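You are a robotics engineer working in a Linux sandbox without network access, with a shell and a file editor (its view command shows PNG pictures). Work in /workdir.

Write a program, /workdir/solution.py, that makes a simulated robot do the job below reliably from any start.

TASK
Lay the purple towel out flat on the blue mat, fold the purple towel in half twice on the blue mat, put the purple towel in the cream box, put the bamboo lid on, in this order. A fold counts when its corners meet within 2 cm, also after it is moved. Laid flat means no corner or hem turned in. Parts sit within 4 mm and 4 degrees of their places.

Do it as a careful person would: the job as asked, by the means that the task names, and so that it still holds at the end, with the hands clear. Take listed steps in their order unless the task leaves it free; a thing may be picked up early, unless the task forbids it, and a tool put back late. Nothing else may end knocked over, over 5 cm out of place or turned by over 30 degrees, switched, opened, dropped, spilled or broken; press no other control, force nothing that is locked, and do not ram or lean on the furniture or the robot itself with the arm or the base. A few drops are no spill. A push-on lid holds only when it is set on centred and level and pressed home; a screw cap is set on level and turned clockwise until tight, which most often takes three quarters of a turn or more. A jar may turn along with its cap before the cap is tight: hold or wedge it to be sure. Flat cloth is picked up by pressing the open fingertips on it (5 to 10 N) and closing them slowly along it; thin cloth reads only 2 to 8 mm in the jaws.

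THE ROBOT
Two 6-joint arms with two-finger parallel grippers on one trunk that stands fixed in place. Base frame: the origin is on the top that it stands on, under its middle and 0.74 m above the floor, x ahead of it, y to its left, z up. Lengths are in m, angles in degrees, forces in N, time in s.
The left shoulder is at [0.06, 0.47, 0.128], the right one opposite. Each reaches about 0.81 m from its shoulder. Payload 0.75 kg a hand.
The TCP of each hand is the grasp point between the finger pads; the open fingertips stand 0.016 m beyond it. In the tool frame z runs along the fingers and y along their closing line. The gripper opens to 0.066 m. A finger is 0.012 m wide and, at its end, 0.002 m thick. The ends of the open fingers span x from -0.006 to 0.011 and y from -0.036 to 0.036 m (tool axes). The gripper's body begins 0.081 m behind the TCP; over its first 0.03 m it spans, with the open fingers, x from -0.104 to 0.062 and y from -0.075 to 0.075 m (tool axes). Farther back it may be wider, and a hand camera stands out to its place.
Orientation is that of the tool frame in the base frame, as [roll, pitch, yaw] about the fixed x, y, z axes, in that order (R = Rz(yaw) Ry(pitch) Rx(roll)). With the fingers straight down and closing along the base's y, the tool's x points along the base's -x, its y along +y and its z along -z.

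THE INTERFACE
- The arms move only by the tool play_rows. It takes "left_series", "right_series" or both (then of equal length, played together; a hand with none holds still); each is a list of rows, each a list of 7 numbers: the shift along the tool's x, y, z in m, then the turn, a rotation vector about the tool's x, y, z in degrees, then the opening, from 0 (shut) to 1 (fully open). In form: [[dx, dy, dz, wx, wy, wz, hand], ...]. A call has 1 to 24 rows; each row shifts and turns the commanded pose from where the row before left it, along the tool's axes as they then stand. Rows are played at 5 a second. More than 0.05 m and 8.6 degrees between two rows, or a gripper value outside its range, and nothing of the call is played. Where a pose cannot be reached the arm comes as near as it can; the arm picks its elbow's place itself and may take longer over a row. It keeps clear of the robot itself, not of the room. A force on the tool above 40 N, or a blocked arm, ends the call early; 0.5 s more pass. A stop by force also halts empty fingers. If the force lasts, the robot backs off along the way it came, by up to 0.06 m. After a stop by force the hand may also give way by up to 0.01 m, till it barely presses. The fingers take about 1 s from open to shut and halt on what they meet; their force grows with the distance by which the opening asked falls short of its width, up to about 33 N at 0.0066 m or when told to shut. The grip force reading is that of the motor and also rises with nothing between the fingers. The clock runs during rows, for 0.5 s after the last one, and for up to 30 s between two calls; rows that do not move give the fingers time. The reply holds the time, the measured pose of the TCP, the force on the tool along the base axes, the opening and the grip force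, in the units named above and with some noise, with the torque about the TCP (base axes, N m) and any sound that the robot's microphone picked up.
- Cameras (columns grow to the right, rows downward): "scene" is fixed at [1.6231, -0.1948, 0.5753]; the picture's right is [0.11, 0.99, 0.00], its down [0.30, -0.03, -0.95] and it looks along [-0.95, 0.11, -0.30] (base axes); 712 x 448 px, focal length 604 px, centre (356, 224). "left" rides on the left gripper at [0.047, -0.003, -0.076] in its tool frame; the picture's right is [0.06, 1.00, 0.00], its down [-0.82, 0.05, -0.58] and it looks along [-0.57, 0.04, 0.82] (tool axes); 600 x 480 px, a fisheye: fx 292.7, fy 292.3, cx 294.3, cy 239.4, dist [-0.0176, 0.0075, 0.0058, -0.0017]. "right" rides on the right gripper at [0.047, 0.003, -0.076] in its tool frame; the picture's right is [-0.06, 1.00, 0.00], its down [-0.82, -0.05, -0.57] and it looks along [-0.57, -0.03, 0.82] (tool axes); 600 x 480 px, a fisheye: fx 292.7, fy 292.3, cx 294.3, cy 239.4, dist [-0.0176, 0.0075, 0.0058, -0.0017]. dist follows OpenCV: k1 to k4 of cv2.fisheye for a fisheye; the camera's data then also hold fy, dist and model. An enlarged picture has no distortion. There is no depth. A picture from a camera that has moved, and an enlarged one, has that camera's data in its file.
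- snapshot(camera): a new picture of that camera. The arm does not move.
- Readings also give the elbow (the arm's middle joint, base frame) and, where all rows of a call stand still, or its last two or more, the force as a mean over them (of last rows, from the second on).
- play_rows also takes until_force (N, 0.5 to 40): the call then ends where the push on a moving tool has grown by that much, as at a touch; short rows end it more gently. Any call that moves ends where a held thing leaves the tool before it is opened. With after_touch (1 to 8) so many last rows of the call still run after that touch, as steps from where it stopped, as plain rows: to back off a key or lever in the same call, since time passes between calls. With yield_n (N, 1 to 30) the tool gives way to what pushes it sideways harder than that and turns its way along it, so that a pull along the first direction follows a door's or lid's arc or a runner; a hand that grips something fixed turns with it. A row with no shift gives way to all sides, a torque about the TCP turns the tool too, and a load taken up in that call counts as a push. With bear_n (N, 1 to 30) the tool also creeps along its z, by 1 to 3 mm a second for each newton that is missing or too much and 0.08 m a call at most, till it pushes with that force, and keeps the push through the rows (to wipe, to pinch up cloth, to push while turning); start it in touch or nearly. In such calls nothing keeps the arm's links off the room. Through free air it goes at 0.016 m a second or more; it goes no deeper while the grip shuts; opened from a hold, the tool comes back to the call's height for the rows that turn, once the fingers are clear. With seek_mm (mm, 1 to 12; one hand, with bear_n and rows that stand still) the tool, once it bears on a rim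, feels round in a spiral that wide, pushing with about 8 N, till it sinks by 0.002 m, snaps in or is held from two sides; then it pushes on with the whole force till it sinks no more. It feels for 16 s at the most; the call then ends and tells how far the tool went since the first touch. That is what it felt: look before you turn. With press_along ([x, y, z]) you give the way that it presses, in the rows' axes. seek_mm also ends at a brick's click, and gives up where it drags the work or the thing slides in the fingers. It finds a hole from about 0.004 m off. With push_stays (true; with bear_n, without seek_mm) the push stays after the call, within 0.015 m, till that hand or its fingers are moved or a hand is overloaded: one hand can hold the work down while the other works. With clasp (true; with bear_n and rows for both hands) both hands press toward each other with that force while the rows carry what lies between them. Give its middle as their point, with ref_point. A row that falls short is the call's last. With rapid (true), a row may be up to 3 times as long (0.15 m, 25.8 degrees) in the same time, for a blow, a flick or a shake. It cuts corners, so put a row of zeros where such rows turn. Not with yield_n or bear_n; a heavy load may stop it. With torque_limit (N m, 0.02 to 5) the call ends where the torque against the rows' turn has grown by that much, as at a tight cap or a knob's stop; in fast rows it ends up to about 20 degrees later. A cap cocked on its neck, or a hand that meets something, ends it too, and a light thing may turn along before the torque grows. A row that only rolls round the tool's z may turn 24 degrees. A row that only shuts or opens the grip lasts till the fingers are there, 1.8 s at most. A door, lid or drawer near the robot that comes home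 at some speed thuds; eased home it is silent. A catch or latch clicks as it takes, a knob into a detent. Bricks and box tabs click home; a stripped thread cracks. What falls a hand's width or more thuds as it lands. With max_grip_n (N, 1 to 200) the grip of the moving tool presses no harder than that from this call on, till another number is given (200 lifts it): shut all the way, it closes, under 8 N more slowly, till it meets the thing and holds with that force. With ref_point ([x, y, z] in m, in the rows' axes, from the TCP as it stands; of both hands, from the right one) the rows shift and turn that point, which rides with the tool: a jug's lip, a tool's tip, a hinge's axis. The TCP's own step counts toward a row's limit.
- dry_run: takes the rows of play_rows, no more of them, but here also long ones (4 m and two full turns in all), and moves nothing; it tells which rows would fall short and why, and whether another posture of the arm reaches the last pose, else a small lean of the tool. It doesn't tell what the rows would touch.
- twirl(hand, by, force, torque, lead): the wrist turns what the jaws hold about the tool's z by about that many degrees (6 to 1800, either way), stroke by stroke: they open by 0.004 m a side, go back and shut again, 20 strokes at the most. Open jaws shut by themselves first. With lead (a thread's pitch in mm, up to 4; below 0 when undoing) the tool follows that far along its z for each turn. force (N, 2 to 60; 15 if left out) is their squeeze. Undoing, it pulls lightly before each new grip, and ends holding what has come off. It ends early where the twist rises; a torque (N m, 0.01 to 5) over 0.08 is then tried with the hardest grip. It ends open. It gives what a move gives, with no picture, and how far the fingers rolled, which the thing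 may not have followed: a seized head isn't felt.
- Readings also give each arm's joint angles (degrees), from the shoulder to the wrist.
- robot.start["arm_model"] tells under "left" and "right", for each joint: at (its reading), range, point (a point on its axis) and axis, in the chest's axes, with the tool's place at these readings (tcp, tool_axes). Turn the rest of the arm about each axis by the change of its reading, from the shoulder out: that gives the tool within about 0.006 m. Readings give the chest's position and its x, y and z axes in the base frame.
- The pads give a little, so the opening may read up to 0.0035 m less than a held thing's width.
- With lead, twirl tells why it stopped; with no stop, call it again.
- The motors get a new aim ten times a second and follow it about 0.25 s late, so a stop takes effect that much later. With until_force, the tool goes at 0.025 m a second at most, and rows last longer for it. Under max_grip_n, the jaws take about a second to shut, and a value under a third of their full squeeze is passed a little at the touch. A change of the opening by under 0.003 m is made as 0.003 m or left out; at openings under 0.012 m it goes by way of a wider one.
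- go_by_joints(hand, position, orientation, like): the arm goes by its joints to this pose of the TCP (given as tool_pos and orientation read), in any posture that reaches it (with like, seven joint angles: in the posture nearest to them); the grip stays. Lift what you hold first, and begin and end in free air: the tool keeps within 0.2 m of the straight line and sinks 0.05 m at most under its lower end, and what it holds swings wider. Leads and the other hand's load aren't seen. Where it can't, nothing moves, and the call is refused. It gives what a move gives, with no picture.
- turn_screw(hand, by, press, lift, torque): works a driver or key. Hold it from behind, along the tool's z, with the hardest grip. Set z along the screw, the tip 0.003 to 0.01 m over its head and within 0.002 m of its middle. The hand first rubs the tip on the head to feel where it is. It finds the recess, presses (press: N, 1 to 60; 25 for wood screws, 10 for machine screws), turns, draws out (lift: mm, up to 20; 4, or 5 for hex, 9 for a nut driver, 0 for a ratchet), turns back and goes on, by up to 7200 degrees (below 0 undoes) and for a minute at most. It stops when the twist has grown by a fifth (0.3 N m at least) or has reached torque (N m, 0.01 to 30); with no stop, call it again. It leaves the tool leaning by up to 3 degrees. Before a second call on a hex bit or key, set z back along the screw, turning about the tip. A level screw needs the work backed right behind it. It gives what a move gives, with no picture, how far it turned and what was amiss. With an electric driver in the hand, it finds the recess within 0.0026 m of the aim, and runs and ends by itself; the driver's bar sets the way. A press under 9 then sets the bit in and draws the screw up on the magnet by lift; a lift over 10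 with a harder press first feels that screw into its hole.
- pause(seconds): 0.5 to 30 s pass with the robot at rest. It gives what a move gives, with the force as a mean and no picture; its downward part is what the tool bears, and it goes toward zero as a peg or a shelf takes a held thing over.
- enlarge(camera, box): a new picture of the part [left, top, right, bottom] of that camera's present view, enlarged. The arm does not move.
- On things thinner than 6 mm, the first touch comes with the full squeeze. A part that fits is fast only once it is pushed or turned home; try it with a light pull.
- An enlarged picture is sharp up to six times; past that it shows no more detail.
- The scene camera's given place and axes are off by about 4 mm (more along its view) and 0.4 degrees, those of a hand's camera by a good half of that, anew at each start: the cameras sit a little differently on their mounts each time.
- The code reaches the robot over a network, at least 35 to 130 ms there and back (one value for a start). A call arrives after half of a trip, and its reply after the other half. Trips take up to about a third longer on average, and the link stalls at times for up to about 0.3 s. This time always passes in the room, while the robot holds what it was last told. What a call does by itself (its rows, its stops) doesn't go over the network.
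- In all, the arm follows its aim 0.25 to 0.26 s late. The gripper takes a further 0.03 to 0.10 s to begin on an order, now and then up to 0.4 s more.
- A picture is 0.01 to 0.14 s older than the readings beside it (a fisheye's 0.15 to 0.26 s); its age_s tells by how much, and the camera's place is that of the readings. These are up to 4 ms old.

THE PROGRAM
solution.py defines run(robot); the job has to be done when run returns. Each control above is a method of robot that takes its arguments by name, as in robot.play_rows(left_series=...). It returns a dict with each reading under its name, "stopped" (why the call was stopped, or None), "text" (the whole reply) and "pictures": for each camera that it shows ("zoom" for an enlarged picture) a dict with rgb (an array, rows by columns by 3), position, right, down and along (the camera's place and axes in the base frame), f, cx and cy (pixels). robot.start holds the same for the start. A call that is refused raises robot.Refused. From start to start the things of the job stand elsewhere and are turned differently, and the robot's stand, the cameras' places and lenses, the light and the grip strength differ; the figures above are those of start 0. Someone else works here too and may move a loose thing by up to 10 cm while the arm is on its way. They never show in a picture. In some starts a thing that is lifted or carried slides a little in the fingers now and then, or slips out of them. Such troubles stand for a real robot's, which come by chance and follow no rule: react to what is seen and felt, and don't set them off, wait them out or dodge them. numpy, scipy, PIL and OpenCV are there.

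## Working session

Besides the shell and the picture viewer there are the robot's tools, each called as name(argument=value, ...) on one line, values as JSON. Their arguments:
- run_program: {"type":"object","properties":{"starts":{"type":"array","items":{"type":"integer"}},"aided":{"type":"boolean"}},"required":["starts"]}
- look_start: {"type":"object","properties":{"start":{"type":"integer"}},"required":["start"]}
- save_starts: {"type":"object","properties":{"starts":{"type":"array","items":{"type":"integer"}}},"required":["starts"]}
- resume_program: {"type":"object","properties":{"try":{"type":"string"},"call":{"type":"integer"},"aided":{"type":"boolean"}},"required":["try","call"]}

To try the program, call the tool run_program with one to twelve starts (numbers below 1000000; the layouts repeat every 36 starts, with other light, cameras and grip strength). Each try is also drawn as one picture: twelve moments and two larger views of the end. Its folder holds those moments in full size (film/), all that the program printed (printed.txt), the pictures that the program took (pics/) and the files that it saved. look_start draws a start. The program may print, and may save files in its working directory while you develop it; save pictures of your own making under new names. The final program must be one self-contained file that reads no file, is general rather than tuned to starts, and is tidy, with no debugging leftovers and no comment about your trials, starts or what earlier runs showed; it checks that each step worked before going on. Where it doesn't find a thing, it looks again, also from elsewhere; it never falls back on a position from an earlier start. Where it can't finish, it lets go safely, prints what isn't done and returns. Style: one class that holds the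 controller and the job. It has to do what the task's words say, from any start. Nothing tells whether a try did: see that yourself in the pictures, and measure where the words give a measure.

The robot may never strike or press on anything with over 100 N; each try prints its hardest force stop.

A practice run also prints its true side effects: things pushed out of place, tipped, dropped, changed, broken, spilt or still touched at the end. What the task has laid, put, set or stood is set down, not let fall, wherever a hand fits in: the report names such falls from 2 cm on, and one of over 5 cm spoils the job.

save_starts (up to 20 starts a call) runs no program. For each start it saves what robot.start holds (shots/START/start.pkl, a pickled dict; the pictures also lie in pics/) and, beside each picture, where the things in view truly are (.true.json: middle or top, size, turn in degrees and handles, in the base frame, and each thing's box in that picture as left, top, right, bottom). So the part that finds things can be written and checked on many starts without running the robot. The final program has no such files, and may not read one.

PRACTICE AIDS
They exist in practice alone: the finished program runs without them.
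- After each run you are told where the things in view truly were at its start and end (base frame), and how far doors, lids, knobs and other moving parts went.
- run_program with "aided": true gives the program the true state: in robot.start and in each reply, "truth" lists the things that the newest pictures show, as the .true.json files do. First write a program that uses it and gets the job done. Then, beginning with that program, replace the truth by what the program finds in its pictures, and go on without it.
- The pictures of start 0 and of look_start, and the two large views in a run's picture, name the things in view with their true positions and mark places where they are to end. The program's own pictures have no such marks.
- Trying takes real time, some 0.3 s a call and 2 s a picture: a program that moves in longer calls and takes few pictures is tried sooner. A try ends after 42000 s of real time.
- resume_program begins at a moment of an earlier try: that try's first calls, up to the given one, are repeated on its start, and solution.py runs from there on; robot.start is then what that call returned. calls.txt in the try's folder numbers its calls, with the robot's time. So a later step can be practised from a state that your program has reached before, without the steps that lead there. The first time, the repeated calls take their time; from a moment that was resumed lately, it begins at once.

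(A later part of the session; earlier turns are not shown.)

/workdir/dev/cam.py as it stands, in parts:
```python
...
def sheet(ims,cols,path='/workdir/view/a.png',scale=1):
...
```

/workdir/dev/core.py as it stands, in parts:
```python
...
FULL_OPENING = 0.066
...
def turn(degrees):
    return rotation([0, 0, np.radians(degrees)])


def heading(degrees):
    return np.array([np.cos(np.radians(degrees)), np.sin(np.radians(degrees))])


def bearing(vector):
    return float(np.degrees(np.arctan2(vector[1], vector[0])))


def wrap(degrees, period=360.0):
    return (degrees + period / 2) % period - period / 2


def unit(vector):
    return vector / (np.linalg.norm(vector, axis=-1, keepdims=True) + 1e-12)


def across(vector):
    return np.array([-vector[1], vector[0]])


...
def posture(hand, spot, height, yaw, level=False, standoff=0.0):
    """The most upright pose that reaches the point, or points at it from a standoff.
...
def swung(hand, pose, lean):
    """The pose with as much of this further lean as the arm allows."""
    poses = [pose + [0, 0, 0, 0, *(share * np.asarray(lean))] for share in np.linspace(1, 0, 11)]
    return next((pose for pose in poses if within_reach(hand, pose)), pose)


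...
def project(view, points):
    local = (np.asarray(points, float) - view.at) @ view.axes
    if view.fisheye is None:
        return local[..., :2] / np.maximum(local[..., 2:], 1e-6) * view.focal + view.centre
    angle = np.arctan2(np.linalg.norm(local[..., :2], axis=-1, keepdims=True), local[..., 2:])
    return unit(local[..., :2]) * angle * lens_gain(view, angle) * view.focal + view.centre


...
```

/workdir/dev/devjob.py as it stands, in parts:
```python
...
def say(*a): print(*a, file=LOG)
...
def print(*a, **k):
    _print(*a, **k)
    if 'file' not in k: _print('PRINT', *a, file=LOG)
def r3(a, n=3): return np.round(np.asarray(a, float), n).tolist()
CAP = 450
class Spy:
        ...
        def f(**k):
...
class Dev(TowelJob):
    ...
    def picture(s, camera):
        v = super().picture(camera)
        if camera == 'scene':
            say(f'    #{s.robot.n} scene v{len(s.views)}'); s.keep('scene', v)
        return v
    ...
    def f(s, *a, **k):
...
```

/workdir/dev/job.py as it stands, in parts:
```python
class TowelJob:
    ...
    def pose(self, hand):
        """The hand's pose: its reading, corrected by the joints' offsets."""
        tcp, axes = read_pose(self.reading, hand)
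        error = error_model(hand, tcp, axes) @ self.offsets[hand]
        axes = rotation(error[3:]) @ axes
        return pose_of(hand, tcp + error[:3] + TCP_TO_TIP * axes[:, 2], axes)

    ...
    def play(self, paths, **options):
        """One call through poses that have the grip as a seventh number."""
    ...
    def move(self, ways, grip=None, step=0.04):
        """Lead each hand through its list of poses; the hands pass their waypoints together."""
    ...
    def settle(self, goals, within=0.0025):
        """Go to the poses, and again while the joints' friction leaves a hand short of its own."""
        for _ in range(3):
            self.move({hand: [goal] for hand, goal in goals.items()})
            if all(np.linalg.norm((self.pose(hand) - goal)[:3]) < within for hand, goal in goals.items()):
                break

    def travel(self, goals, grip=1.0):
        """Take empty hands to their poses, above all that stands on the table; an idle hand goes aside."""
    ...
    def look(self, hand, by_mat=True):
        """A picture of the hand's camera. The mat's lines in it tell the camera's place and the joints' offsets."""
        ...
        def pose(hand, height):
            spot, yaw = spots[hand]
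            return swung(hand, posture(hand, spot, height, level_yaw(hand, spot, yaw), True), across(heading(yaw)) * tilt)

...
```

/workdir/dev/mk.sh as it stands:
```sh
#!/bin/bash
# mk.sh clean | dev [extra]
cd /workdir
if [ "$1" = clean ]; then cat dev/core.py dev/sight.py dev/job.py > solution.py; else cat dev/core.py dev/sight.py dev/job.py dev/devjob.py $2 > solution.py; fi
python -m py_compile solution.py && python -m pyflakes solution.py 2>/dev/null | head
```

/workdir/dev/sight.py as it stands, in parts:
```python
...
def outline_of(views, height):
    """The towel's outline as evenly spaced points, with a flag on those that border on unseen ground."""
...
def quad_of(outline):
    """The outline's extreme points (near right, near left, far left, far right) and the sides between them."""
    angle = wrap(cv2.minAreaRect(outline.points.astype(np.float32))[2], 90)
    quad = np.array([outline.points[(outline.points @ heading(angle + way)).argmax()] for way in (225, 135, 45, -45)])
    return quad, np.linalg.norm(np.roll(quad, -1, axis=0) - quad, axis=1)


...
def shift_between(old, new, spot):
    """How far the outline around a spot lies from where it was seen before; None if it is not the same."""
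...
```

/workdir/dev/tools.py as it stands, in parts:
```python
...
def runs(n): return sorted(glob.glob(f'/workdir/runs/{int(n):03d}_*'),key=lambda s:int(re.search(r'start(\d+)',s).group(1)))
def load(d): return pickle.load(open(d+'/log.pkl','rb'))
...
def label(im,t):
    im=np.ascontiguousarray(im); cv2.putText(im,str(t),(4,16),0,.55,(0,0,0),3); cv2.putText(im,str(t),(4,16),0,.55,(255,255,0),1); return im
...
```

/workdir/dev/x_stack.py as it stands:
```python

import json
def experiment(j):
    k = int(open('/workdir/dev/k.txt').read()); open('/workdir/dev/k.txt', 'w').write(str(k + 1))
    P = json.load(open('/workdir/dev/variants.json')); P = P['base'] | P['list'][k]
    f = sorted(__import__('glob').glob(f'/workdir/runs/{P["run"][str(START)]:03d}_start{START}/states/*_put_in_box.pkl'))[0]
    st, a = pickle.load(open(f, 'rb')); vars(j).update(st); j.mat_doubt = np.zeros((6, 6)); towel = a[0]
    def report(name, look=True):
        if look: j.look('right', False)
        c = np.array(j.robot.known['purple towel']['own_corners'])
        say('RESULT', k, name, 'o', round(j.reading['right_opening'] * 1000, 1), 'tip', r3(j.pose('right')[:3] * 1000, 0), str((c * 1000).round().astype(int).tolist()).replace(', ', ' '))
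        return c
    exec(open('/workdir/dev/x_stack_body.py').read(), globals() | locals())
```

```bash
cd /workdir; cat > dev/x_stack_body.py <<'EOF'
near_right, near_left, far_left, far_right = quad = quad_of(towel)[0]
inward = unit(near_left + far_left - near_right - far_right); side = -across(inward)
yaw = bearing(inward) - 90
Z = []
def zoom(name):
    if P['pics']:
        j.reading = j.robot.pause(seconds=0.5); j.just_moved = False
        Z.append((f"{k} {name} o{j.reading['right_opening']*1000:.0f}", j.robot.enlarge(camera='right', box=[150, 70, 450, 310])['pictures']['zoom']['rgb']))
        pickle.dump(Z, open('zoom.pkl', 'wb'))
def at(inner, z, t, w, inward=inward):
    """pose with the inner fingertip at this place"""
    return np.array([*(inner - w / 2 * np.cos(np.radians(t)) * inward), z - w / 2 * np.sin(np.radians(t)), bearing(inward) - 90, *(t * inward)])
w0, t0 = P['w'], P['t']
inner = near_right + P['inset'] * unit(far_right - near_right) + (w0 * np.cos(np.radians(t0)) - P['out']) * inward
g = w0 / FULL_OPENING
j.travel({'right': at(inner, 0.08, t0, w0)}, g)
near = outline_of([j.look('right')], 0.018); sh = shift_between(towel, near, inner - 0.05 * inward); say('shift', sh); inner = inner + (sh @ inward) * inward
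j.settle({'right': at(inner, 0.036, t0, w0)}, 0.003)
j.move({'right': [at(inner, 0.022, t0, w0)]})
report('down', False)
j.play({'right': [[*j.pose('right'), g]] * 6}, bear_n=P['f'])
report('pressed', False); zoom('pressed')
now = j.pose('right'); z0 = now[2] + w0 / 2 * np.sin(np.radians(t0)); inner0 = now[:2] + w0 / 2 * np.cos(np.radians(t0)) * inward
rows = []
for w in np.arange(w0, 0.0119, -P['dw'])[1:]:
    t = min(np.degrees(np.arcsin(min(1, w0 * np.sin(np.radians(t0)) / w))), P['t2'])
    s = (w0 - w) / (w0 - 0.012)
    rows.append([*at(inner0 + s * P['slide'] * inward, z0 - P['deep'] + s * P['rise'], t, w), w / FULL_OPENING])
rows.append([*rows[-1][:6], 0])
opt = dict(bear_n=P['f']) if P['bear'] else {}
if P['steps']:
    for i in range(0, len(rows), P['steps']):
        j.play({'right': rows[i:i + P['steps']]}, **opt); report(f'step{i}', False); zoom(f'step{i}')
else:
    j.play({'right': rows}, **opt); report('pinched', False); zoom('pinched')
j.holding.add('right')
spot = j.pose('right')[:2]; tl = P['carry']
def held(p, z, yaw, tl): return swung('right', posture('right', p, z, yaw), across(heading(yaw)) * tl)
j.move({'right': [held(spot + a * inward, z, yaw, tl) for a, z in ((0.0, 0.04), (0.02, 0.08), (0.07, 0.16), (0.05, 0.25))]}, grip=0)
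report('lifted', False); zoom('lifted')
if P['place'] and j.reading['right_opening'] > 0.009:
    way = heading(j.box[3]); lat = (0.071 - P['inset']) * 0.55
    j.move({'right': [held(j.box[:2] + lat * across(way) + a * way, z, j.box[3] - 90, tl) for a, z in P['stages']]})
    report('low', False); zoom('low')
    j.holding.clear()
    now = j.pose('right'); inn = now[:2] + 0.006 * np.cos(np.radians(tl)) * way
    j.play({'right': [[*at(inn, now[2] + 0.006 * np.sin(np.radians(tl)), tl, w, way), w / FULL_OPENING] for w in np.linspace(0.012, P['open'], 6)[1:]]})
    report('open', False); zoom('open')
    j.move({'right': [j.pose('right') + [*P['back'] * way, 0.06, 0, 0, 0]]})
    j.travel({'right': posture('right', j.box[:2] - 0.06 * way, 0.17, j.box[3])})
    c = report('end'); Z.append((f'{k} end', j.views[-1]['rgb'])); pickle.dump(Z, open('zoom.pkl', 'wb'))
    b = [x for x in j.robot.truth if x['name'] == 'cream box' and 'centre' in x][0]
    loc = (c[:, :2] - b['centre'][:2]) @ turn(j.box[3])[:2, :2]
    say('FINAL', k, json.load(open('/workdir/dev/variants.json'))['list'][k], str(np.c_[loc * 1000, c[:, 2] * 1000].round().astype(int).tolist()).replace(', ', ' '), 'spread', round(1000 * np.linalg.norm(loc[:, None] - loc, axis=-1).max()), 'top', j.robot.known['purple towel']['top_z'])
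EOF
cat > dev/t_st.py <<'EOF'
exec(open('/workdir/dev/tools.py').read())
ims=[]
W=int(os.environ.get('W',375)); COLS=int(os.environ.get('C',4))
for n in sys.argv[1:]:
    d=runs(n)[0]
    for l in open(d+'/log.txt'):
        if re.search('RESULT|FINAL|Error|REFUSED|shift|Setback',l): print(l.strip()[:200])
    if os.path.exists(d+'/zoom.pkl'):
        for name,im in pickle.load(open(d+'/zoom.pkl','rb')): ims.append(label(cv2.resize(im,(W,W*4//5),interpolation=cv2.INTER_AREA),name))
if ims: sheet(ims,COLS)
EOF
cat > dev/variants.json <<'EOF'
{"base": {"run": {"33": 15}, "w": 0.066, "t": 17, "t2": 28, "inset": 0.06, "out": 0.008, "f": 6, "bear": true, "dw": 0.0045, "steps": 0, "deep": 0.0, "slide": 0.0, "rise": 0.0, "pics": true, "place": true,
 "carry": 15, "open": 0.04, "back": -0.005, "stages": [[0.075, 0.25], [0.075, 0.18], [0.052, 0.148], [-0.002, 0.09], [-0.03, 0.037], [-0.045, 0.026]]},
 "list": [{"steps": 2, "place": false}, {}]}
EOF
echo 0 > dev/k.txt; dev/mk.sh dev dev/x_stack.py
```

```text
(no output)
```

resume_program(try="015_start33", call=209, aided=true)

```text
start 33: the program ran to its end; ended at 334 s after 34 calls; force stops 0; side effects: tw towel is still touched; picture: runs/024_start33/film.png
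truly, at the start (base frame, m): purple towel middle [0.358, 0.42, 0.024], its own corners [[0.348, 0.339, 0.003], [0.463, 0.429, 0.009], [0.256, 0.478, 0.003], [0.38, 0.326, 0.042]], 23% lying open; blue mat top [0.335, 0.105, 0.0], turned 90.0 degrees; cream box top [0.287, -0.227, 0.005], turned 76.0 degrees; cream box middle [0.287, -0.227, 0.028], turned 76.0 degrees; bamboo lid middle [0.305, -0.472, 0.017], turned 90.0 degrees
truly, at the end (base frame, m): purple towel middle [0.285, 0.064, 0.186], its own corners [[0.227, 0.034, 0.205], [0.227, 0.031, 0.212], [0.204, 0.033, 0.254], [0.232, 0.035, 0.192]], 9% lying open; blue mat top [0.335, 0.105, 0.0], turned 90.0 degrees; cream box top [0.287, -0.227, 0.005], turned 76.0 degrees; cream box middle [0.287, -0.227, 0.028], turned 76.0 degrees; bamboo lid middle [0.305, -0.472, 0.017], turned 90.0 degrees
```

```bash
cd /workdir; python dev/t_st.py 24
```

```text
shift [ 0.0004 -0.0023]
RESULT 0 down o 65.7 tip [280.0, -20.0, 15.0] [[208 -55 9] [213 -57 14] [209 -49 24] [204 -47 3]]
RESULT 0 pressed o 65.5 tip [280.0, -21.0, 15.0] [[209 -55 9] [214 -58 14] [209 -50 24] [204 -47 3]]
RESULT 0 step0 o 57.2 tip [283.0, -15.0, 14.0] [[213 -54 8] [219 -56 13] [210 -49 23] [208 -47 3]]
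RESULT 0 step2 o 47.7 tip [283.0, -11.0, 14.0] [[218 -53 7] [223 -54 12] [211 -47 24] [212 -46 3]]
RESULT 0 step4 o 37.3 tip [281.0, -6.0, 14.0] [[220 -50 6] [224 -51 11] [210 -45 26] [214 -42 3]]
RESULT 0 step6 o 28.4 tip [280.0, -7.0, 12.0] [[220 -50 5] [224 -52 9] [210 -46 26] [215 -41 3]]
RESULT 0 step8 o 21.6 tip [277.0, 3.0, 15.0] [[222 -42 4] [225 -44 9] [210 -39 31] [216 -34 3]]
RESULT 0 step10 o 16.0 tip [276.0, 8.0, 17.0] [[226 -36 4] [228 -38 9] [209 -35 39] [219 -32 3]]
RESULT 0 step12 o 16.0 tip [276.0, 8.0, 17.0] [[226 -36 4] [228 -38 9] [209 -35 39] [220 -31 3]]
RESULT 0 lifted o 15.5 tip [282.0, 62.0, 234.0] [[226 34 203] [226 30 210] [204 32 251] [231 35 190]]
```

View /workdir/view/a.png

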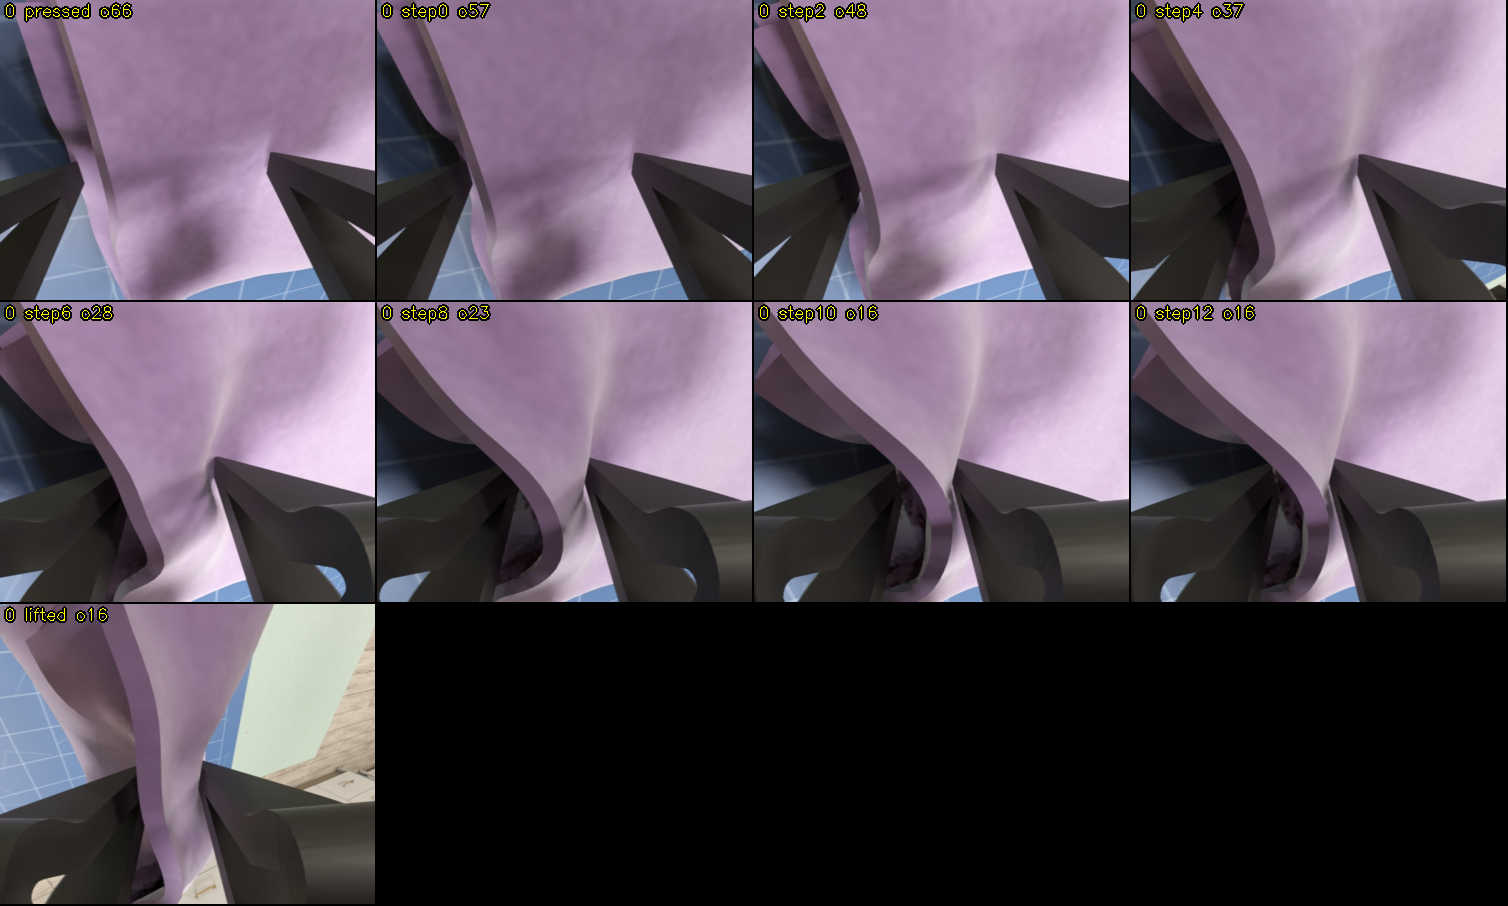

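```bash
cd /workdir; cat > dev/x_stack_body.py <<'EOF'
near_right, near_left, far_left, far_right = quad = quad_of(towel)[0]
inward = unit(near_left + far_left - near_right - far_right)
H = P['hand']
if H == 'left': inward, near_right, far_right = -inward, near_left, far_left
yaw = wrap(bearing(inward) - 90, 180)
Z = []
def report(name, look=False):
    if look: j.look(H, False)
    c = np.array(j.robot.known['purple towel']['own_corners'])
    say('RESULT', k, name, 'o', round(j.reading[H + '_opening'] * 1000, 1), 'tip', r3(j.pose(H)[:3] * 1000, 0), str((c * 1000).round().astype(int).tolist()).replace(', ', ' '))
    return c
def zoom(name, cam=H):
    report(name)
    if P['pics']:
        j.reading = j.robot.pause(seconds=0.5); j.just_moved = False
        if cam == 'scene':
            q = project(SC, np.array([*j.pose(H)[:2] + 0.06 * inward, max(j.pose(H)[2] - 0.09, 0.05)])); box = [int(q[0] - 75), int(q[1] - 60), int(q[0] + 75), int(q[1] + 60)]
        else: box = [110, 20, 490, 324]
        Z.append((f"{k} {name} o{j.reading[H + '_opening']*1000:.0f}", j.robot.enlarge(camera=cam, box=box)['pictures']['zoom']['rgb']))
        pickle.dump(Z, open('zoom.pkl', 'wb'))
SC = j.picture('scene')
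def at(inner, z, t, w, inward=inward):
    """pose with the inner fingertip at this place"""
    return np.array([*(inner - w / 2 * np.cos(np.radians(t)) * inward), z - w / 2 * np.sin(np.radians(t)), wrap(bearing(inward) - 90, 180), *(t * inward)])
w0, t0 = P['w'], P['t']
inner = near_right + P['inset'] * unit(far_right - near_right) + (w0 * np.cos(np.radians(t0)) - P['out']) * inward
g = w0 / FULL_OPENING
j.travel({H: at(inner, 0.08, t0, w0)}, g)
near = outline_of([j.look(H)], 0.018); sh = shift_between(towel, near, inner - 0.05 * inward); say('shift', sh); inner = inner + (sh @ inward) * inward
j.settle({H: at(inner, 0.036, t0, w0)}, 0.003)
j.move({H: [at(inner, 0.022, t0, w0)]})
j.play({H: [[*j.pose(H), g]] * 4}, bear_n=P['f'])
zoom('pressed')
now = j.pose(H); z0 = now[2] + w0 / 2 * np.sin(np.radians(t0)); inner0 = now[:2] + w0 / 2 * np.cos(np.radians(t0)) * inward
rows = []
for w in np.arange(w0, 0.0119, -P['dw'])[1:]:
    t = min(np.degrees(np.arcsin(min(1, w0 * np.sin(np.radians(t0)) / w))), P['t2'])
    s = (w0 - w) / (w0 - 0.012)
    rows.append([*at(inner0 + s * P['slide'] * inward, z0 - P['deep'] + s * P['rise'], t, w), w / FULL_OPENING])
rows.append([*rows[-1][:6], 0])
opt = dict(bear_n=P['f']) if P['bear'] else {}
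j.play({H: rows}, **opt); zoom('pinched')
j.holding.add(H)
spot = j.pose(H)[:2]; tl = P['carry']
def held(p, z, way, tl): return swung(H, posture(H, p, z, wrap(bearing(way) - 90, 180)), way * tl)
j.move({H: [held(spot + a * inward, z, inward, tl) for a, z in ((0.0, 0.04), (0.02, 0.08), (0.07, 0.16), (0.07, 0.25))]}, grip=0)
zoom('lifted', 'scene')
if P['place'] and j.reading[H + '_opening'] > 0.007:
    way, mid = (heading(j.box[3]), j.box[:2]) if H == 'right' else (inward, quad.mean(0) + [0.02, 0.0])
    lat = (0.071 - P['inset']) * 0.55
    j.move({H: [held(mid + lat * across(way) + a * way, z, way, tl) for a, z in P['stages']]})
    zoom('low')
    j.holding.clear()
    now = j.pose(H); inn = now[:2] + 0.006 * np.cos(np.radians(tl)) * way
    j.play({H: [[*at(inn, now[2] + 0.006 * np.sin(np.radians(tl)), t, w, way), w / FULL_OPENING] for w, t in zip(np.linspace(0.012, P['open'], 9)[1:], np.linspace(tl, P['t3'], 9)[1:])]})
    zoom('open')
    j.move({H: [j.pose(H) + [*P['back'] * way, 0.06, 0, 0, 0]]})
    j.travel({H: posture(H, mid - 0.03 * way, 0.17, bearing(way) if H == 'right' else 0)})
    c = report('end', True); Z.append((f'{k} end', j.views[-1]['rgb'])); pickle.dump(Z, open('zoom.pkl', 'wb'))
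    loc = (c[:, :2] - mid) @ turn(bearing(way))[:2, :2]
    say('FINAL', k, json.load(open('/workdir/dev/variants.json'))['list'][k], str(np.c_[loc * 1000, c[:, 2] * 1000].round().astype(int).tolist()).replace(', ', ' '), 'spread', round(1000 * np.linalg.norm(loc[:, None] - loc, axis=-1).max()), 'top', j.robot.known['purple towel']['top_z'])
EOF
cat > dev/variants.json <<'EOF'
{"base": {"run": {"33": 15}, "hand": "right", "w": 0.066, "t": 17, "t2": 28, "inset": 0.06, "out": 0.01, "f": 6, "bear": true, "dw": 0.0045, "deep": 0.0, "slide": 0.0, "rise": 0.0, "pics": true, "place": true,
 "carry": 20, "open": 0.055, "t3": 14, "back": -0.0, "stages": [[0.095, 0.25], [0.095, 0.18], [0.07, 0.148], [0.018, 0.09], [-0.012, 0.04], [-0.025, 0.022]]},
 "list": [{}, {"hand": "left", "inset": 0.071, "w": 0.05, "t": 23, "out": 0.006, "open": 0.04, "t3": 20, "stages": [[0.1, 0.25], [0.1, 0.2], [0.07, 0.16], [0.0, 0.09], [-0.04, 0.04], [-0.065, 0.022]]}]}
EOF
echo 0 > dev/k.txt; sed -i 's/^CAP = 450/CAP = 420/' dev/devjob.py; dev/mk.sh dev dev/x_stack.py
```

```text
(no output)
```

resume_program(try="015_start33", call=209, aided=true)

```text
start 33: the program ran to its end; ended at 341 s after 28 calls; force stops 0; side effects: none; picture: runs/025_start33/film.png
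truly, at the start (base frame, m): purple towel middle [0.358, 0.42, 0.024], its own corners [[0.348, 0.339, 0.003], [0.463, 0.429, 0.009], [0.256, 0.478, 0.003], [0.38, 0.326, 0.042]], 23% lying open; blue mat top [0.335, 0.105, 0.0], turned 90.0 degrees; cream box top [0.287, -0.227, 0.005], turned 76.0 degrees; cream box middle [0.287, -0.227, 0.028], turned 76.0 degrees; bamboo lid middle [0.305, -0.472, 0.017], turned 90.0 degrees
truly, at the end (base frame, m): purple towel middle [0.297, -0.224, 0.02], its own corners [[0.204, -0.263, 0.022], [0.183, -0.251, 0.015], [0.175, -0.235, 0.008], [0.221, -0.276, 0.024]], 25% lying open; blue mat top [0.335, 0.105, 0.0], turned 90.0 degrees; cream box top [0.286, -0.225, 0.005], turned 76.0 degrees; cream box middle [0.286, -0.225, 0.028], turned 76.0 degrees; bamboo lid middle [0.305, -0.472, 0.017], turned 90.0 degrees
```

resume_program(try="015_start33", call=209, aided=true)

```text
start 33: the program ran to its end; ended at 333 s after 26 calls; force stops 0; side effects: none; picture: runs/026_start33/film.png
truly, at the start (base frame, m): purple towel middle [0.358, 0.42, 0.024], its own corners [[0.348, 0.339, 0.003], [0.463, 0.429, 0.009], [0.256, 0.478, 0.003], [0.38, 0.326, 0.042]], 23% lying open; blue mat top [0.335, 0.105, 0.0], turned 90.0 degrees; cream box top [0.287, -0.227, 0.005], turned 76.0 degrees; cream box middle [0.287, -0.227, 0.028], turned 76.0 degrees; bamboo lid middle [0.305, -0.472, 0.017], turned 90.0 degrees
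truly, at the end (base frame, m): purple towel middle [0.306, 0.053, 0.018], its own corners [[0.249, -0.028, 0.007], [0.245, -0.04, 0.004], [0.223, -0.031, 0.01], [0.254, -0.019, 0.003]], 24% lying open; blue mat top [0.335, 0.105, 0.0], turned 90.0 degrees; cream box top [0.287, -0.227, 0.005], turned 76.0 degrees; cream box middle [0.287, -0.227, 0.028], turned 76.0 degrees; bamboo lid middle [0.305, -0.472, 0.017], turned 90.0 degrees
```

```bash
cd /workdir; W=320 C=6 python dev/t_st.py 25 26
```

```text
shift [-0.001  -0.0024]
RESULT 0 pressed o 66.1 tip [281.0, -22.0, 11.0] [[208 -54 9] [210 -55 14] [208 -48 24] [204 -46 3]]
RESULT 0 pinched o 13.0 tip [285.0, 4.0, 13.0] [[231 -42 8] [229 -41 21] [218 -25 52] [225 -39 3]]
RESULT 0 lifted o 12.1 tip [281.0, 80.0, 225.0] [[222 44 208] [219 42 219] [205 58 254] [221 46 199]]
RESULT 0 low o 11.3 tip [276.0, -210.0, 25.0] [[278 -270 43] [268 -269 47] [200 -239 44] [286 -273 39]]
RESULT 0 open o 53.5 tip [254.0, -209.0, 16.0] [[211 -265 23] [193 -247 28] [183 -226 14] [280 -272 47]]
RESULT 0 end o 65.9 tip [267.0, -214.0, 172.0] [[204 -263 22] [183 -251 15] [175 -235 8] [221 -276 24]]
FINAL 0 {} [[-78 -61 22] [-101 -54 15] [-113 -41 8] [-58 -69 24]] spread 62 top 0.051
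shift [0.0003 0.0069]
RESULT 1 pressed o 50.8 tip [290.0, 133.0, 11.0] [[208 -54 9] [210 -55 15] [208 -48 24] [204 -46 3]]
RESULT 1 pinched o 14.0 tip [291.0, 113.0, 8.0] [[208 -55 9] [210 -56 15] [208 -48 25] [204 -47 3]]
RESULT 1 lifted o 12.1 tip [295.0, 34.0, 243.0] [[221 16 58] [216 15 73] [198 7 98] [215 29 56]]
RESULT 1 low o 12.4 tip [304.0, 115.0, 24.0] [[250 -34 7] [245 -46 4] [224 -36 12] [256 -25 3]]
RESULT 1 open o 40.3 tip [303.0, 131.0, 17.0] [[249 -30 7] [245 -43 5] [223 -33 11] [255 -21 3]]
RESULT 1 end o 65.9 tip [313.0, 81.0, 182.0] [[249 -28 7] [245 -40 4] [223 -31 10] [254 -19 3]]
FINAL 1 {'hand': 'left', 'inset': 0.071, 'w': 0.05, 't': 23, 'out': 0.006, 'open': 0.04, 't3': 20, 'stages': [[0.1, 0.25], [0.1, 0.2], [0.07, 0.16], [0.0, 0.09], [-0.04, 0.04], [-0.065, 0.022]]} [[78 
```

View /workdir/view/a.png

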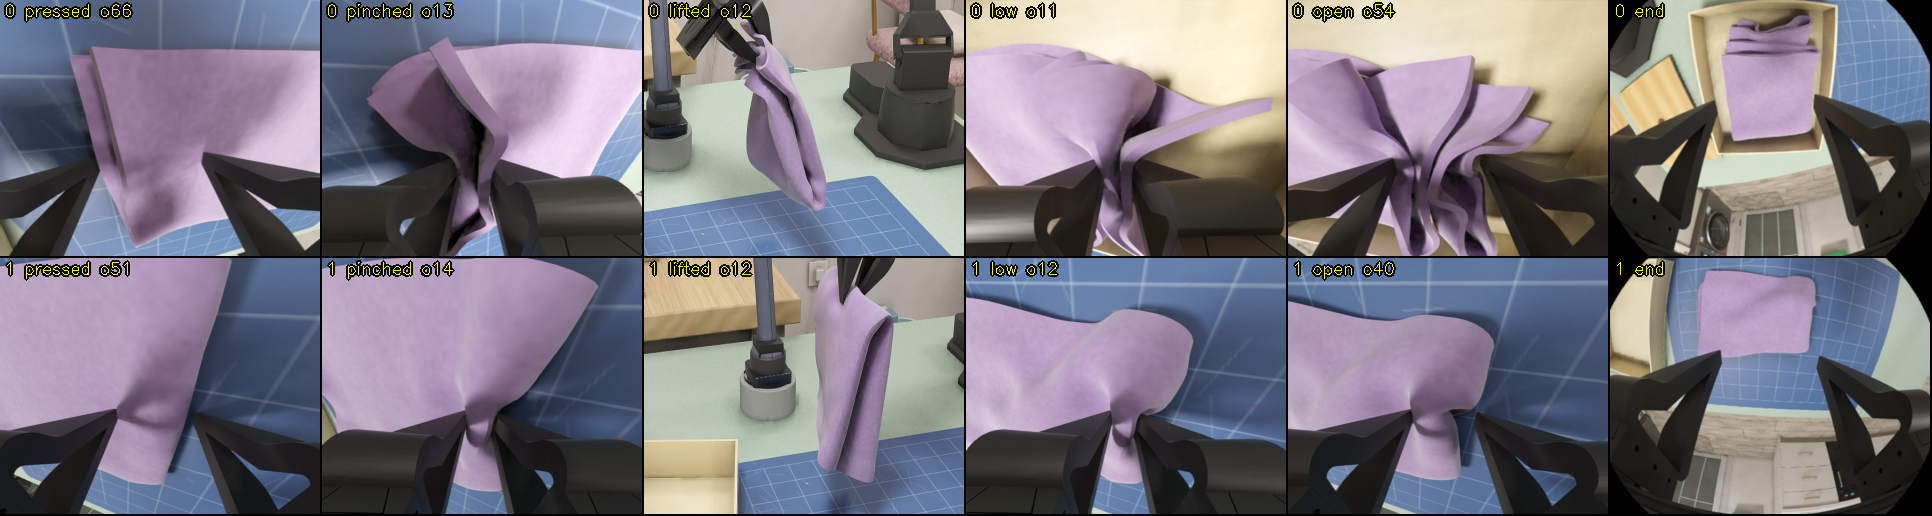

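```bash
cd /workdir; grep -E "^    #" runs/026_start33/log.txt | cut -c1-60 | awk '{printf "%s %s %s %s; ", $1,$2,$3,$4}'; echo
python - <<'EOF'
import re
s=open('/workdir/dev/x_stack_body.py').read()
s=s.replace("""    say('RESULT', k, name, 'o', round(j.reading[H + '_opening'] * 1000, 1), 'tip', r3(j.pose(H)[:3] * 1000, 0), str((c * 1000).round().astype(int).tolist()).replace(', ', ' '))""",
"""    if not ORD: ORD.extend(np.argsort(c[:, 2]))
    c = c[ORD]; f = lambda a: str((a * 1000).round().astype(int).tolist()).replace(', ', ' ')
    say('RESULT', k, name, 'o', round(j.reading[H + '_opening'] * 1000, 1), 'tip', f(j.pose(H)[:3]), 'bottom', f(c[0]), 'rel', f(c[1:] - c[0]))""")
s=s.replace("Z = []\n","Z = []; ORD = []\n")
s=s.replace("SC = j.picture('scene')","SC = j.picture('scene') if P['pics'] else None")
s=s.replace("""    j.move({H: [held(mid + lat * across(way) + a * way, z, way, tl) for a, z in P['stages']]})
""","""    for part in (P['stages'][:-3], P['stages'][-3:-2], P['stages'][-2:]):
        j.move({H: [held(mid + lat * across(way) + a * way, z, way, tl) for a, z in part]}, step=P['step']); report('stage')
""")
s=s.replace("""    j.travel({H: posture(H, mid - 0.03 * way, 0.17, bearing(way) if H == 'right' else 0)})
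    c = report('end', True); Z.append((f'{k} end', j.views[-1]['rgb'])); pickle.dump(Z, open('zoom.pkl', 'wb'))""",
"""    if P['pics']: j.travel({H: posture(H, mid - 0.03 * way, 0.17, bearing(way) if H == 'right' else 0)})
    c = report('end', True); Z.append((f'{k} end', j.views[-1]['rgb'])); pickle.dump(Z, open('zoom.pkl', 'wb'))""")
s=s.replace("""json.load(open('/workdir/dev/variants.json'))['list'][k], str(np.c_[loc * 1000, c[:, 2] * 1000].round().astype(int).tolist()).replace(', ', ' '), 'spread', round(1000 * np.linalg.norm(loc[:, None] - loc, axis=-1).max()), 'top', j.robot.known['purple towel']['top_z'])""",
"""'spread', round(1000 * np.linalg.norm(loc[:, None] - loc, axis=-1).max()), 'top', j.robot.known['purple towel']['top_z'], json.load(open('/workdir/dev/variants.json'))['list'][k])""")
s=s.replace("(inward, quad.mean(0) + [0.02, 0.0])","(inward, quad.mean(0))")
open('/workdir/dev/x_stack_body.py','w').write(s)
EOF
cat > dev/variants.json <<'EOF'
{"base": {"run": {"33": 15}, "hand": "left", "w": 0.04, "t": 28, "t2": 30, "inset": 0.071, "out": 0.008, "f": 5, "bear": true, "dw": 0.0045, "deep": 0.0, "slide": 0.0, "rise": 0.0, "pics": false, "place": true, "step": 0.04,
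 "carry": 28, "open": 0.035, "t3": 28, "back": -0.01, "stages": [[0.1, 0.25], [0.1, 0.2], [0.07, 0.16], [0.0, 0.09], [-0.045, 0.04], [-0.075, 0.02]]},
 "list": [{}, {"inset": 0.045}, {"inset": 0.1}, {"w": 0.032, "t": 42, "t2": 45, "out": 0.004, "carry": 45, "t3": 45}]}
EOF
echo 0 > dev/k.txt; dev/mk.sh dev dev/x_stack.py
```

```text
#1 scene v0 ; #2 t306.6 w6 n12; #4 look left v1; #5 t309.2 w3 n2; #6 t310.1 w2 n1; #7 t310.9 w3 n1; #8 t312.2 w9 n4; #11 t316.6 w35 n9; #14 t320.3 w25 n10; #17 t324.6 w29 n13; #20 t328.0 w25 n8; #23 t330.1 w9 n2; #24 t332.1 w5 n7; #26 look left v2; 
```

resume_program(try="015_start33", call=209, aided=true)

```text
start 33: the program ran to its end; ended at 326 s after 16 calls; force stops 0; side effects: none; picture: runs/027_start33/film.png
truly, at the start (base frame, m): purple towel middle [0.358, 0.42, 0.024], its own corners [[0.348, 0.339, 0.003], [0.463, 0.429, 0.009], [0.256, 0.478, 0.003], [0.38, 0.326, 0.042]], 23% lying open; blue mat top [0.335, 0.105, 0.0], turned 90.0 degrees; cream box top [0.287, -0.227, 0.005], turned 76.0 degrees; cream box middle [0.287, -0.227, 0.028], turned 76.0 degrees; bamboo lid middle [0.305, -0.472, 0.017], turned 90.0 degrees
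truly, at the end (base frame, m): purple towel middle [0.283, 0.047, 0.017], its own corners [[0.238, 0.005, 0.008], [0.243, -0.043, 0.003], [0.199, -0.033, 0.005], [0.241, 0.009, 0.003]], 26% lying open; blue mat top [0.335, 0.105, 0.0], turned 90.0 degrees; cream box top [0.287, -0.227, 0.005], turned 76.0 degrees; cream box middle [0.287, -0.227, 0.028], turned 76.0 degrees; bamboo lid middle [0.305, -0.472, 0.017], turned 90.0 degrees; battery cell middle [0.31, 0.207, -0.324], turned 90.0 degrees; battery cell middle [0.31, 0.263, -0.324], turned 90.0 degrees; wrist rest lid middle [0.24, 0.25, -0.337], turned 90.0 degrees
```

resume_program(try="015_start33", call=209, aided=true)

```text
start 33: the program ran to its end; ended at 327 s after 17 calls; force stops 0; side effects: none; picture: runs/028_start33/film.png
truly, at the start (base frame, m): purple towel middle [0.358, 0.42, 0.024], its own corners [[0.348, 0.339, 0.003], [0.463, 0.429, 0.009], [0.256, 0.478, 0.003], [0.38, 0.326, 0.042]], 23% lying open; blue mat top [0.335, 0.105, 0.0], turned 90.0 degrees; cream box top [0.287, -0.227, 0.005], turned 76.0 degrees; cream box middle [0.287, -0.227, 0.028], turned 76.0 degrees; bamboo lid middle [0.305, -0.472, 0.017], turned 90.0 degrees
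truly, at the end (base frame, m): purple towel middle [0.306, 0.037, 0.019], its own corners [[0.231, -0.016, 0.006], [0.233, -0.037, 0.007], [0.217, -0.035, 0.008], [0.227, 0.005, 0.003]], 24% lying open; blue mat top [0.335, 0.105, 0.0], turned 90.0 degrees; cream box top [0.287, -0.227, 0.005], turned 76.0 degrees; cream box middle [0.287, -0.227, 0.028], turned 76.0 degrees; bamboo lid middle [0.305, -0.472, 0.017], turned 90.0 degrees; battery cell middle [0.31, 0.207, -0.324], turned 90.0 degrees; battery cell middle [0.31, 0.263, -0.324], turned 90.0 degrees; wrist rest lid middle [0.24, 0.25, -0.337], turned 90.0 degrees
```

resume_program(try="015_start33", call=209, aided=true)

```text
start 33: the program ran to its end; ended at 326 s after 16 calls; force stops 0; side effects: none; picture: runs/029_start33/film.png
truly, at the start (base frame, m): purple towel middle [0.358, 0.42, 0.024], its own corners [[0.348, 0.339, 0.003], [0.463, 0.429, 0.009], [0.256, 0.478, 0.003], [0.38, 0.326, 0.042]], 23% lying open; blue mat top [0.335, 0.105, 0.0], turned 90.0 degrees; cream box top [0.287, -0.227, 0.005], turned 76.0 degrees; cream box middle [0.287, -0.227, 0.028], turned 76.0 degrees; bamboo lid middle [0.305, -0.472, 0.017], turned 90.0 degrees
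truly, at the end (base frame, m): purple towel middle [0.264, 0.043, 0.02], its own corners [[0.23, -0.002, 0.005], [0.226, -0.054, 0.003], [0.189, -0.037, 0.004], [0.232, 0.016, 0.003]], 22% lying open; blue mat top [0.335, 0.105, 0.0], turned 90.0 degrees; cream box top [0.287, -0.227, 0.005], turned 76.0 degrees; cream box middle [0.287, -0.227, 0.028], turned 76.0 degrees; bamboo lid middle [0.305, -0.472, 0.017], turned 90.0 degrees; battery cell middle [0.31, 0.207, -0.324], turned 90.0 degrees; wrist rest lid middle [0.24, 0.25, -0.337], turned 90.0 degrees; battery cell middle [0.31, 0.263, -0.324], turned 90.0 degrees; dust extractor housing middle [0.192, -0.005, -0.318], turned 90.0 degrees
```

resume_program(try="015_start33", call=209, aided=true)

```text
start 33: the program ran to its end; ended at 318 s after 9 calls; force stops 0; side effects: tw towel is still touched; picture: runs/030_start33/film.png
truly, at the start (base frame, m): purple towel middle [0.358, 0.42, 0.024], its own corners [[0.348, 0.339, 0.003], [0.463, 0.429, 0.009], [0.256, 0.478, 0.003], [0.38, 0.326, 0.042]], 23% lying open; blue mat top [0.335, 0.105, 0.0], turned 90.0 degrees; cream box top [0.287, -0.227, 0.005], turned 76.0 degrees; cream box middle [0.287, -0.227, 0.028], turned 76.0 degrees; bamboo lid middle [0.305, -0.472, 0.017], turned 90.0 degrees
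truly, at the end (base frame, m): purple towel middle [0.279, 0.041, 0.14], its own corners [[0.239, 0.071, 0.033], [0.222, 0.05, 0.04], [0.193, 0.06, 0.079], [0.255, 0.091, 0.033]], 10% lying open; blue mat top [0.335, 0.105, 0.0], turned 90.0 degrees; cream box top [0.287, -0.227, 0.005], turned 76.0 degrees; cream box middle [0.287, -0.227, 0.028], turned 76.0 degrees; bamboo lid middle [0.305, -0.472, 0.017], turned 90.0 degrees
```

```bash
cd /workdir; W=320 C=4 python dev/t_st.py 27 28 29 30
```

```text
shift [0.0001 0.0075]
RESULT 0 pressed o 40.7 tip [290 143 11] bottom [204 -46 3] rel [[4 -8 6] [6 -9 12] [4 -2 21]]
RESULT 0 pinched o 9.0 tip [290 129 9] bottom [204 -46 3] rel [[4 -8 6] [6 -9 12] [4 1 22]]
RESULT 0 lifted o 7.9 tip [294 51 241] bottom [226 65 47] rel [[1 -12 1] [3 -19 7] [-18 -18 36]]
RESULT 0 stage o 7.7 tip [287 -17 167] bottom [248 -31 3] rel [[-3 -6 11] [-12 -18 0] [-56 -39 11]]
RESULT 0 stage o 7.7 tip [290 50 82] bottom [248 -31 3] rel [[-3 -4 4] [-12 -18 1] [-57 -46 6]]
RESULT 0 stage o 7.7 tip [289 129 21] bottom [241 9 3] rel [[-3 -4 5] [2 -52 0] [-42 -42 2]]
RESULT 0 low o 7.7 tip [289 129 21] bottom [241 9 3] rel [[-3 -4 5] [2 -52 0] [-42 -42 2]]
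RESULT 0 open o 34.9 tip [286 139 17] bottom [241 9 3] rel [[-3 -4 5] [2 -52 0] [-42 -42 2]]
RESULT 0 end o 34.9 tip [283 154 72] bottom [241 9 3] rel [[-3 -4 5] [2 -52 0] [-42 -42 2]]
FINAL 0 spread 59 top 0.044 {}
shift [0.0001 0.0072]
RESULT 1 pressed o 40.3 tip [263 138 11] bottom [204 -46 3] rel [[4 -8 6] [6 -9 12] [4 -2 21]]
RESULT 1 pinched o 9.9 tip [264 122 10] bottom [204 -46 3] rel [[4 -9 6] [6 -10 11] [4 -2 21]]
RESULT 1 lifted o 8.6 tip [267 46 234] bottom [204 83 51] rel [[-5 -24 -3] [-10 -46 3] [-29 -52 36]]
RESULT 1 stage o 8.3 tip [308 -17 174] bottom [248 -14 3] rel [[1 -22 3] [0 -39 0] [-10 -21 14]]
RESULT 1 stage o 8.3 tip [304 54 82] bottom [242 -18 3] rel [[3 -21 3] [3 -42 1] [-13 -37 8]]
RESULT 1 stage o 8.3 tip [298 125 22] bottom [227 5 3] rel [[4 -21 3] [6 -42 3] [-8 -40 2]]
RESULT 1 low o 8.3 tip [298 125 22] bottom [227 5 3] rel [[4 -21 3] [6 -42 3] [-8 -40 2]]
RESULT 1 open o 34.6 tip [296 137 16] bottom [227 5 3] rel [[4 -21 3] [6 -42 4] [-10 -40 5]]
RESULT 1 end o 34.6 tip [292 151 73] bottom [227 5 3] rel [[4 -21 3] [6 -42 4] [-10 -40 5]]
FINAL 1 spread 42 top 0.047 {'inset': 0.045}
shift [0.0011 0.0077]
RESULT 2 pressed o 40.3 tip [318 143 11] bottom [204 -46 3] rel [[4 -8 6] [6 -9 12] [4 -2 21]]
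RESULT 2 pinched o 9.5 tip [319 127 9] bottom [205 -46 3] rel [[4 -8 6] [6 -9 12] [4 -1 22]]
RESULT 2 lifted o 8.6 tip [325 48 232] bottom [284 82 24] rel [[-5 -16 1] [-14 -32 6] [-29 -28 29]]
RESULT 2 stage o 8.3 tip [271 -19 180] bottom [237 -11 3] rel [[-5 -18 10] [-10 -41 0] [-39 -30 0]]
RESULT 2 stage o 8.3 tip [273 53 78] bottom [236 -11 2] rel [[-4 -17 3] [-10 -43 1] [-45 -36 5]]
RESULT 2 stage o 8.3 tip [274 129 21] bottom [232 15 3] rel [[-3 -18 3] [-4 -69 0] [-42 -52 1]]
RESULT 2 low o 8.3 tip [274 129 21] bottom [232 15 3] rel [[-3 -18 3] [-4 -69 0] [-42 -52 1]]
RESULT 2 open o 34.7 tip [270 139 17] bottom [232 16 3] rel [[-2 -18 2] [-6 -70 0] [-43 -53 1]]
RESULT 2 end o 34.7 tip [267 155 72] bottom [232 16 3] rel [[-2 -18 2] [-6 -70 0] [-43 -53 1]]
FINAL 2 spread 70 top 0.048 {'inset': 0.1}
shift [0.001  0.0083]
RESULT 3 pressed o 31.9 tip [288 145 12] bottom [204 -46 3] rel [[4 -8 6] [6 -9 12] [4 -2 21]]
RESULT 3 pinched o 5.6 tip [290 134 10] bottom [204 -46 3] rel [[4 -9 6] [6 -10 12] [0 6 21]]
RESULT 3 lifted o 5.2 tip [293 55 234] bottom [261 95 33] rel [[-19 -20 0] [-39 -42 7] [-66 -32 46]]
```

```bash
cd /workdir; cat > dev/variants.json <<'EOF'
{"base": {"run": {"33": 15}, "hand": "left", "w": 0.055, "t": 20, "t2": 28, "inset": 0.045, "out": 0.008, "f": 6, "bear": true, "dw": 0.0045, "deep": 0.0, "slide": 0.0, "rise": 0.0, "pics": false, "place": true, "step": 0.04,
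 "carry": 24, "open": 0.045, "t3": 22, "back": -0.005, "stages": [[0.1, 0.25], [0.1, 0.2], [0.07, 0.16], [0.0, 0.09], [-0.04, 0.04], [-0.058, 0.02]]},
 "list": [{}, {"w": 0.066, "t": 16, "open": 0.055, "stages": [[0.1, 0.25], [0.1, 0.19], [0.07, 0.15], [0.005, 0.085], [-0.03, 0.04], [-0.047, 0.02]]}, {"inset": 0.025}]}
EOF
echo 0 > dev/k.txt
```

```text
(no output)
```

resume_program(try="015_start33", call=209, aided=true)

```text
start 33: the program ran to its end; ended at 326 s after 16 calls; force stops 0; side effects: none; picture: runs/031_start33/film.png
truly, at the start (base frame, m): purple towel middle [0.358, 0.42, 0.024], its own corners [[0.348, 0.339, 0.003], [0.463, 0.429, 0.009], [0.256, 0.478, 0.003], [0.38, 0.326, 0.042]], 23% lying open; blue mat top [0.335, 0.105, 0.0], turned 90.0 degrees; cream box top [0.287, -0.227, 0.005], turned 76.0 degrees; cream box middle [0.287, -0.227, 0.028], turned 76.0 degrees; bamboo lid middle [0.305, -0.472, 0.017], turned 90.0 degrees
truly, at the end (base frame, m): purple towel middle [0.303, 0.038, 0.02], its own corners [[0.253, -0.015, 0.003], [0.23, -0.046, 0.009], [0.215, -0.038, 0.021], [0.25, 0.006, 0.003]], 23% lying open; blue mat top [0.335, 0.105, 0.0], turned 90.0 degrees; cream box top [0.287, -0.227, 0.005], turned 76.0 degrees; cream box middle [0.287, -0.227, 0.028], turned 76.0 degrees; bamboo lid middle [0.305, -0.472, 0.017], turned 90.0 degrees; battery cell middle [0.31, 0.207, -0.324], turned 90.0 degrees; battery cell middle [0.31, 0.263, -0.324], turned 90.0 degrees; wrist rest lid middle [0.24, 0.25, -0.337], turned 90.0 degrees; dust extractor housing middle [0.192, -0.005, -0.318], turned 90.0 degrees
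```

resume_program(try="015_start33", call=209, aided=true)

```text
start 33: the program ran to its end; ended at 330 s after 18 calls; force stops 0; side effects: none; picture: runs/032_start33/film.png
truly, at the start (base frame, m): purple towel middle [0.358, 0.42, 0.024], its own corners [[0.348, 0.339, 0.003], [0.463, 0.429, 0.009], [0.256, 0.478, 0.003], [0.38, 0.326, 0.042]], 23% lying open; blue mat top [0.335, 0.105, 0.0], turned 90.0 degrees; cream box top [0.287, -0.227, 0.005], turned 76.0 degrees; cream box middle [0.287, -0.227, 0.028], turned 76.0 degrees; bamboo lid middle [0.305, -0.472, 0.017], turned 90.0 degrees
truly, at the end (base frame, m): purple towel middle [0.3, 0.04, 0.019], its own corners [[0.248, -0.011, 0.009], [0.231, -0.046, 0.003], [0.222, -0.046, 0.026], [0.24, -0.012, 0.003]], 23% lying open; blue mat top [0.335, 0.105, 0.0], turned 90.0 degrees; cream box top [0.287, -0.227, 0.005], turned 76.0 degrees; cream box middle [0.287, -0.227, 0.028], turned 76.0 degrees; bamboo lid middle [0.305, -0.472, 0.017], turned 90.0 degrees; battery cell middle [0.31, 0.207, -0.324], turned 90.0 degrees; battery cell middle [0.31, 0.263, -0.324], turned 90.0 degrees; wrist rest lid middle [0.24, 0.25, -0.337], turned 90.0 degrees; dust extractor housing middle [0.192, -0.005, -0.318], turned 90.0 degrees
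```

resume_program(try="015_start33", call=209, aided=true)

```text
start 33: the program ran to its end; ended at 327 s after 16 calls; force stops 0; side effects: none; picture: runs/033_start33/film.png
truly, at the start (base frame, m): purple towel middle [0.358, 0.42, 0.024], its own corners [[0.348, 0.339, 0.003], [0.463, 0.429, 0.009], [0.256, 0.478, 0.003], [0.38, 0.326, 0.042]], 23% lying open; blue mat top [0.335, 0.105, 0.0], turned 90.0 degrees; cream box top [0.287, -0.227, 0.005], turned 76.0 degrees; cream box middle [0.287, -0.227, 0.028], turned 76.0 degrees; bamboo lid middle [0.305, -0.472, 0.017], turned 90.0 degrees
truly, at the end (base frame, m): purple towel middle [0.335, 0.036, 0.02], its own corners [[0.267, -0.037, 0.009], [0.259, -0.021, 0.007], [0.241, -0.033, 0.007], [0.261, -0.028, 0.003]], 24% lying open; blue mat top [0.335, 0.105, 0.0], turned 90.0 degrees; cream box top [0.287, -0.227, 0.005], turned 76.0 degrees; cream box middle [0.287, -0.227, 0.028], turned 76.0 degrees; bamboo lid middle [0.305, -0.472, 0.017], turned 90.0 degrees; battery cell middle [0.31, 0.207, -0.324], turned 90.0 degrees; battery cell middle [0.31, 0.263, -0.324], turned 90.0 degrees; wrist rest lid middle [0.24, 0.25, -0.337], turned 90.0 degrees; dust extractor housing middle [0.192, -0.005, -0.318], turned 90.0 degrees
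```

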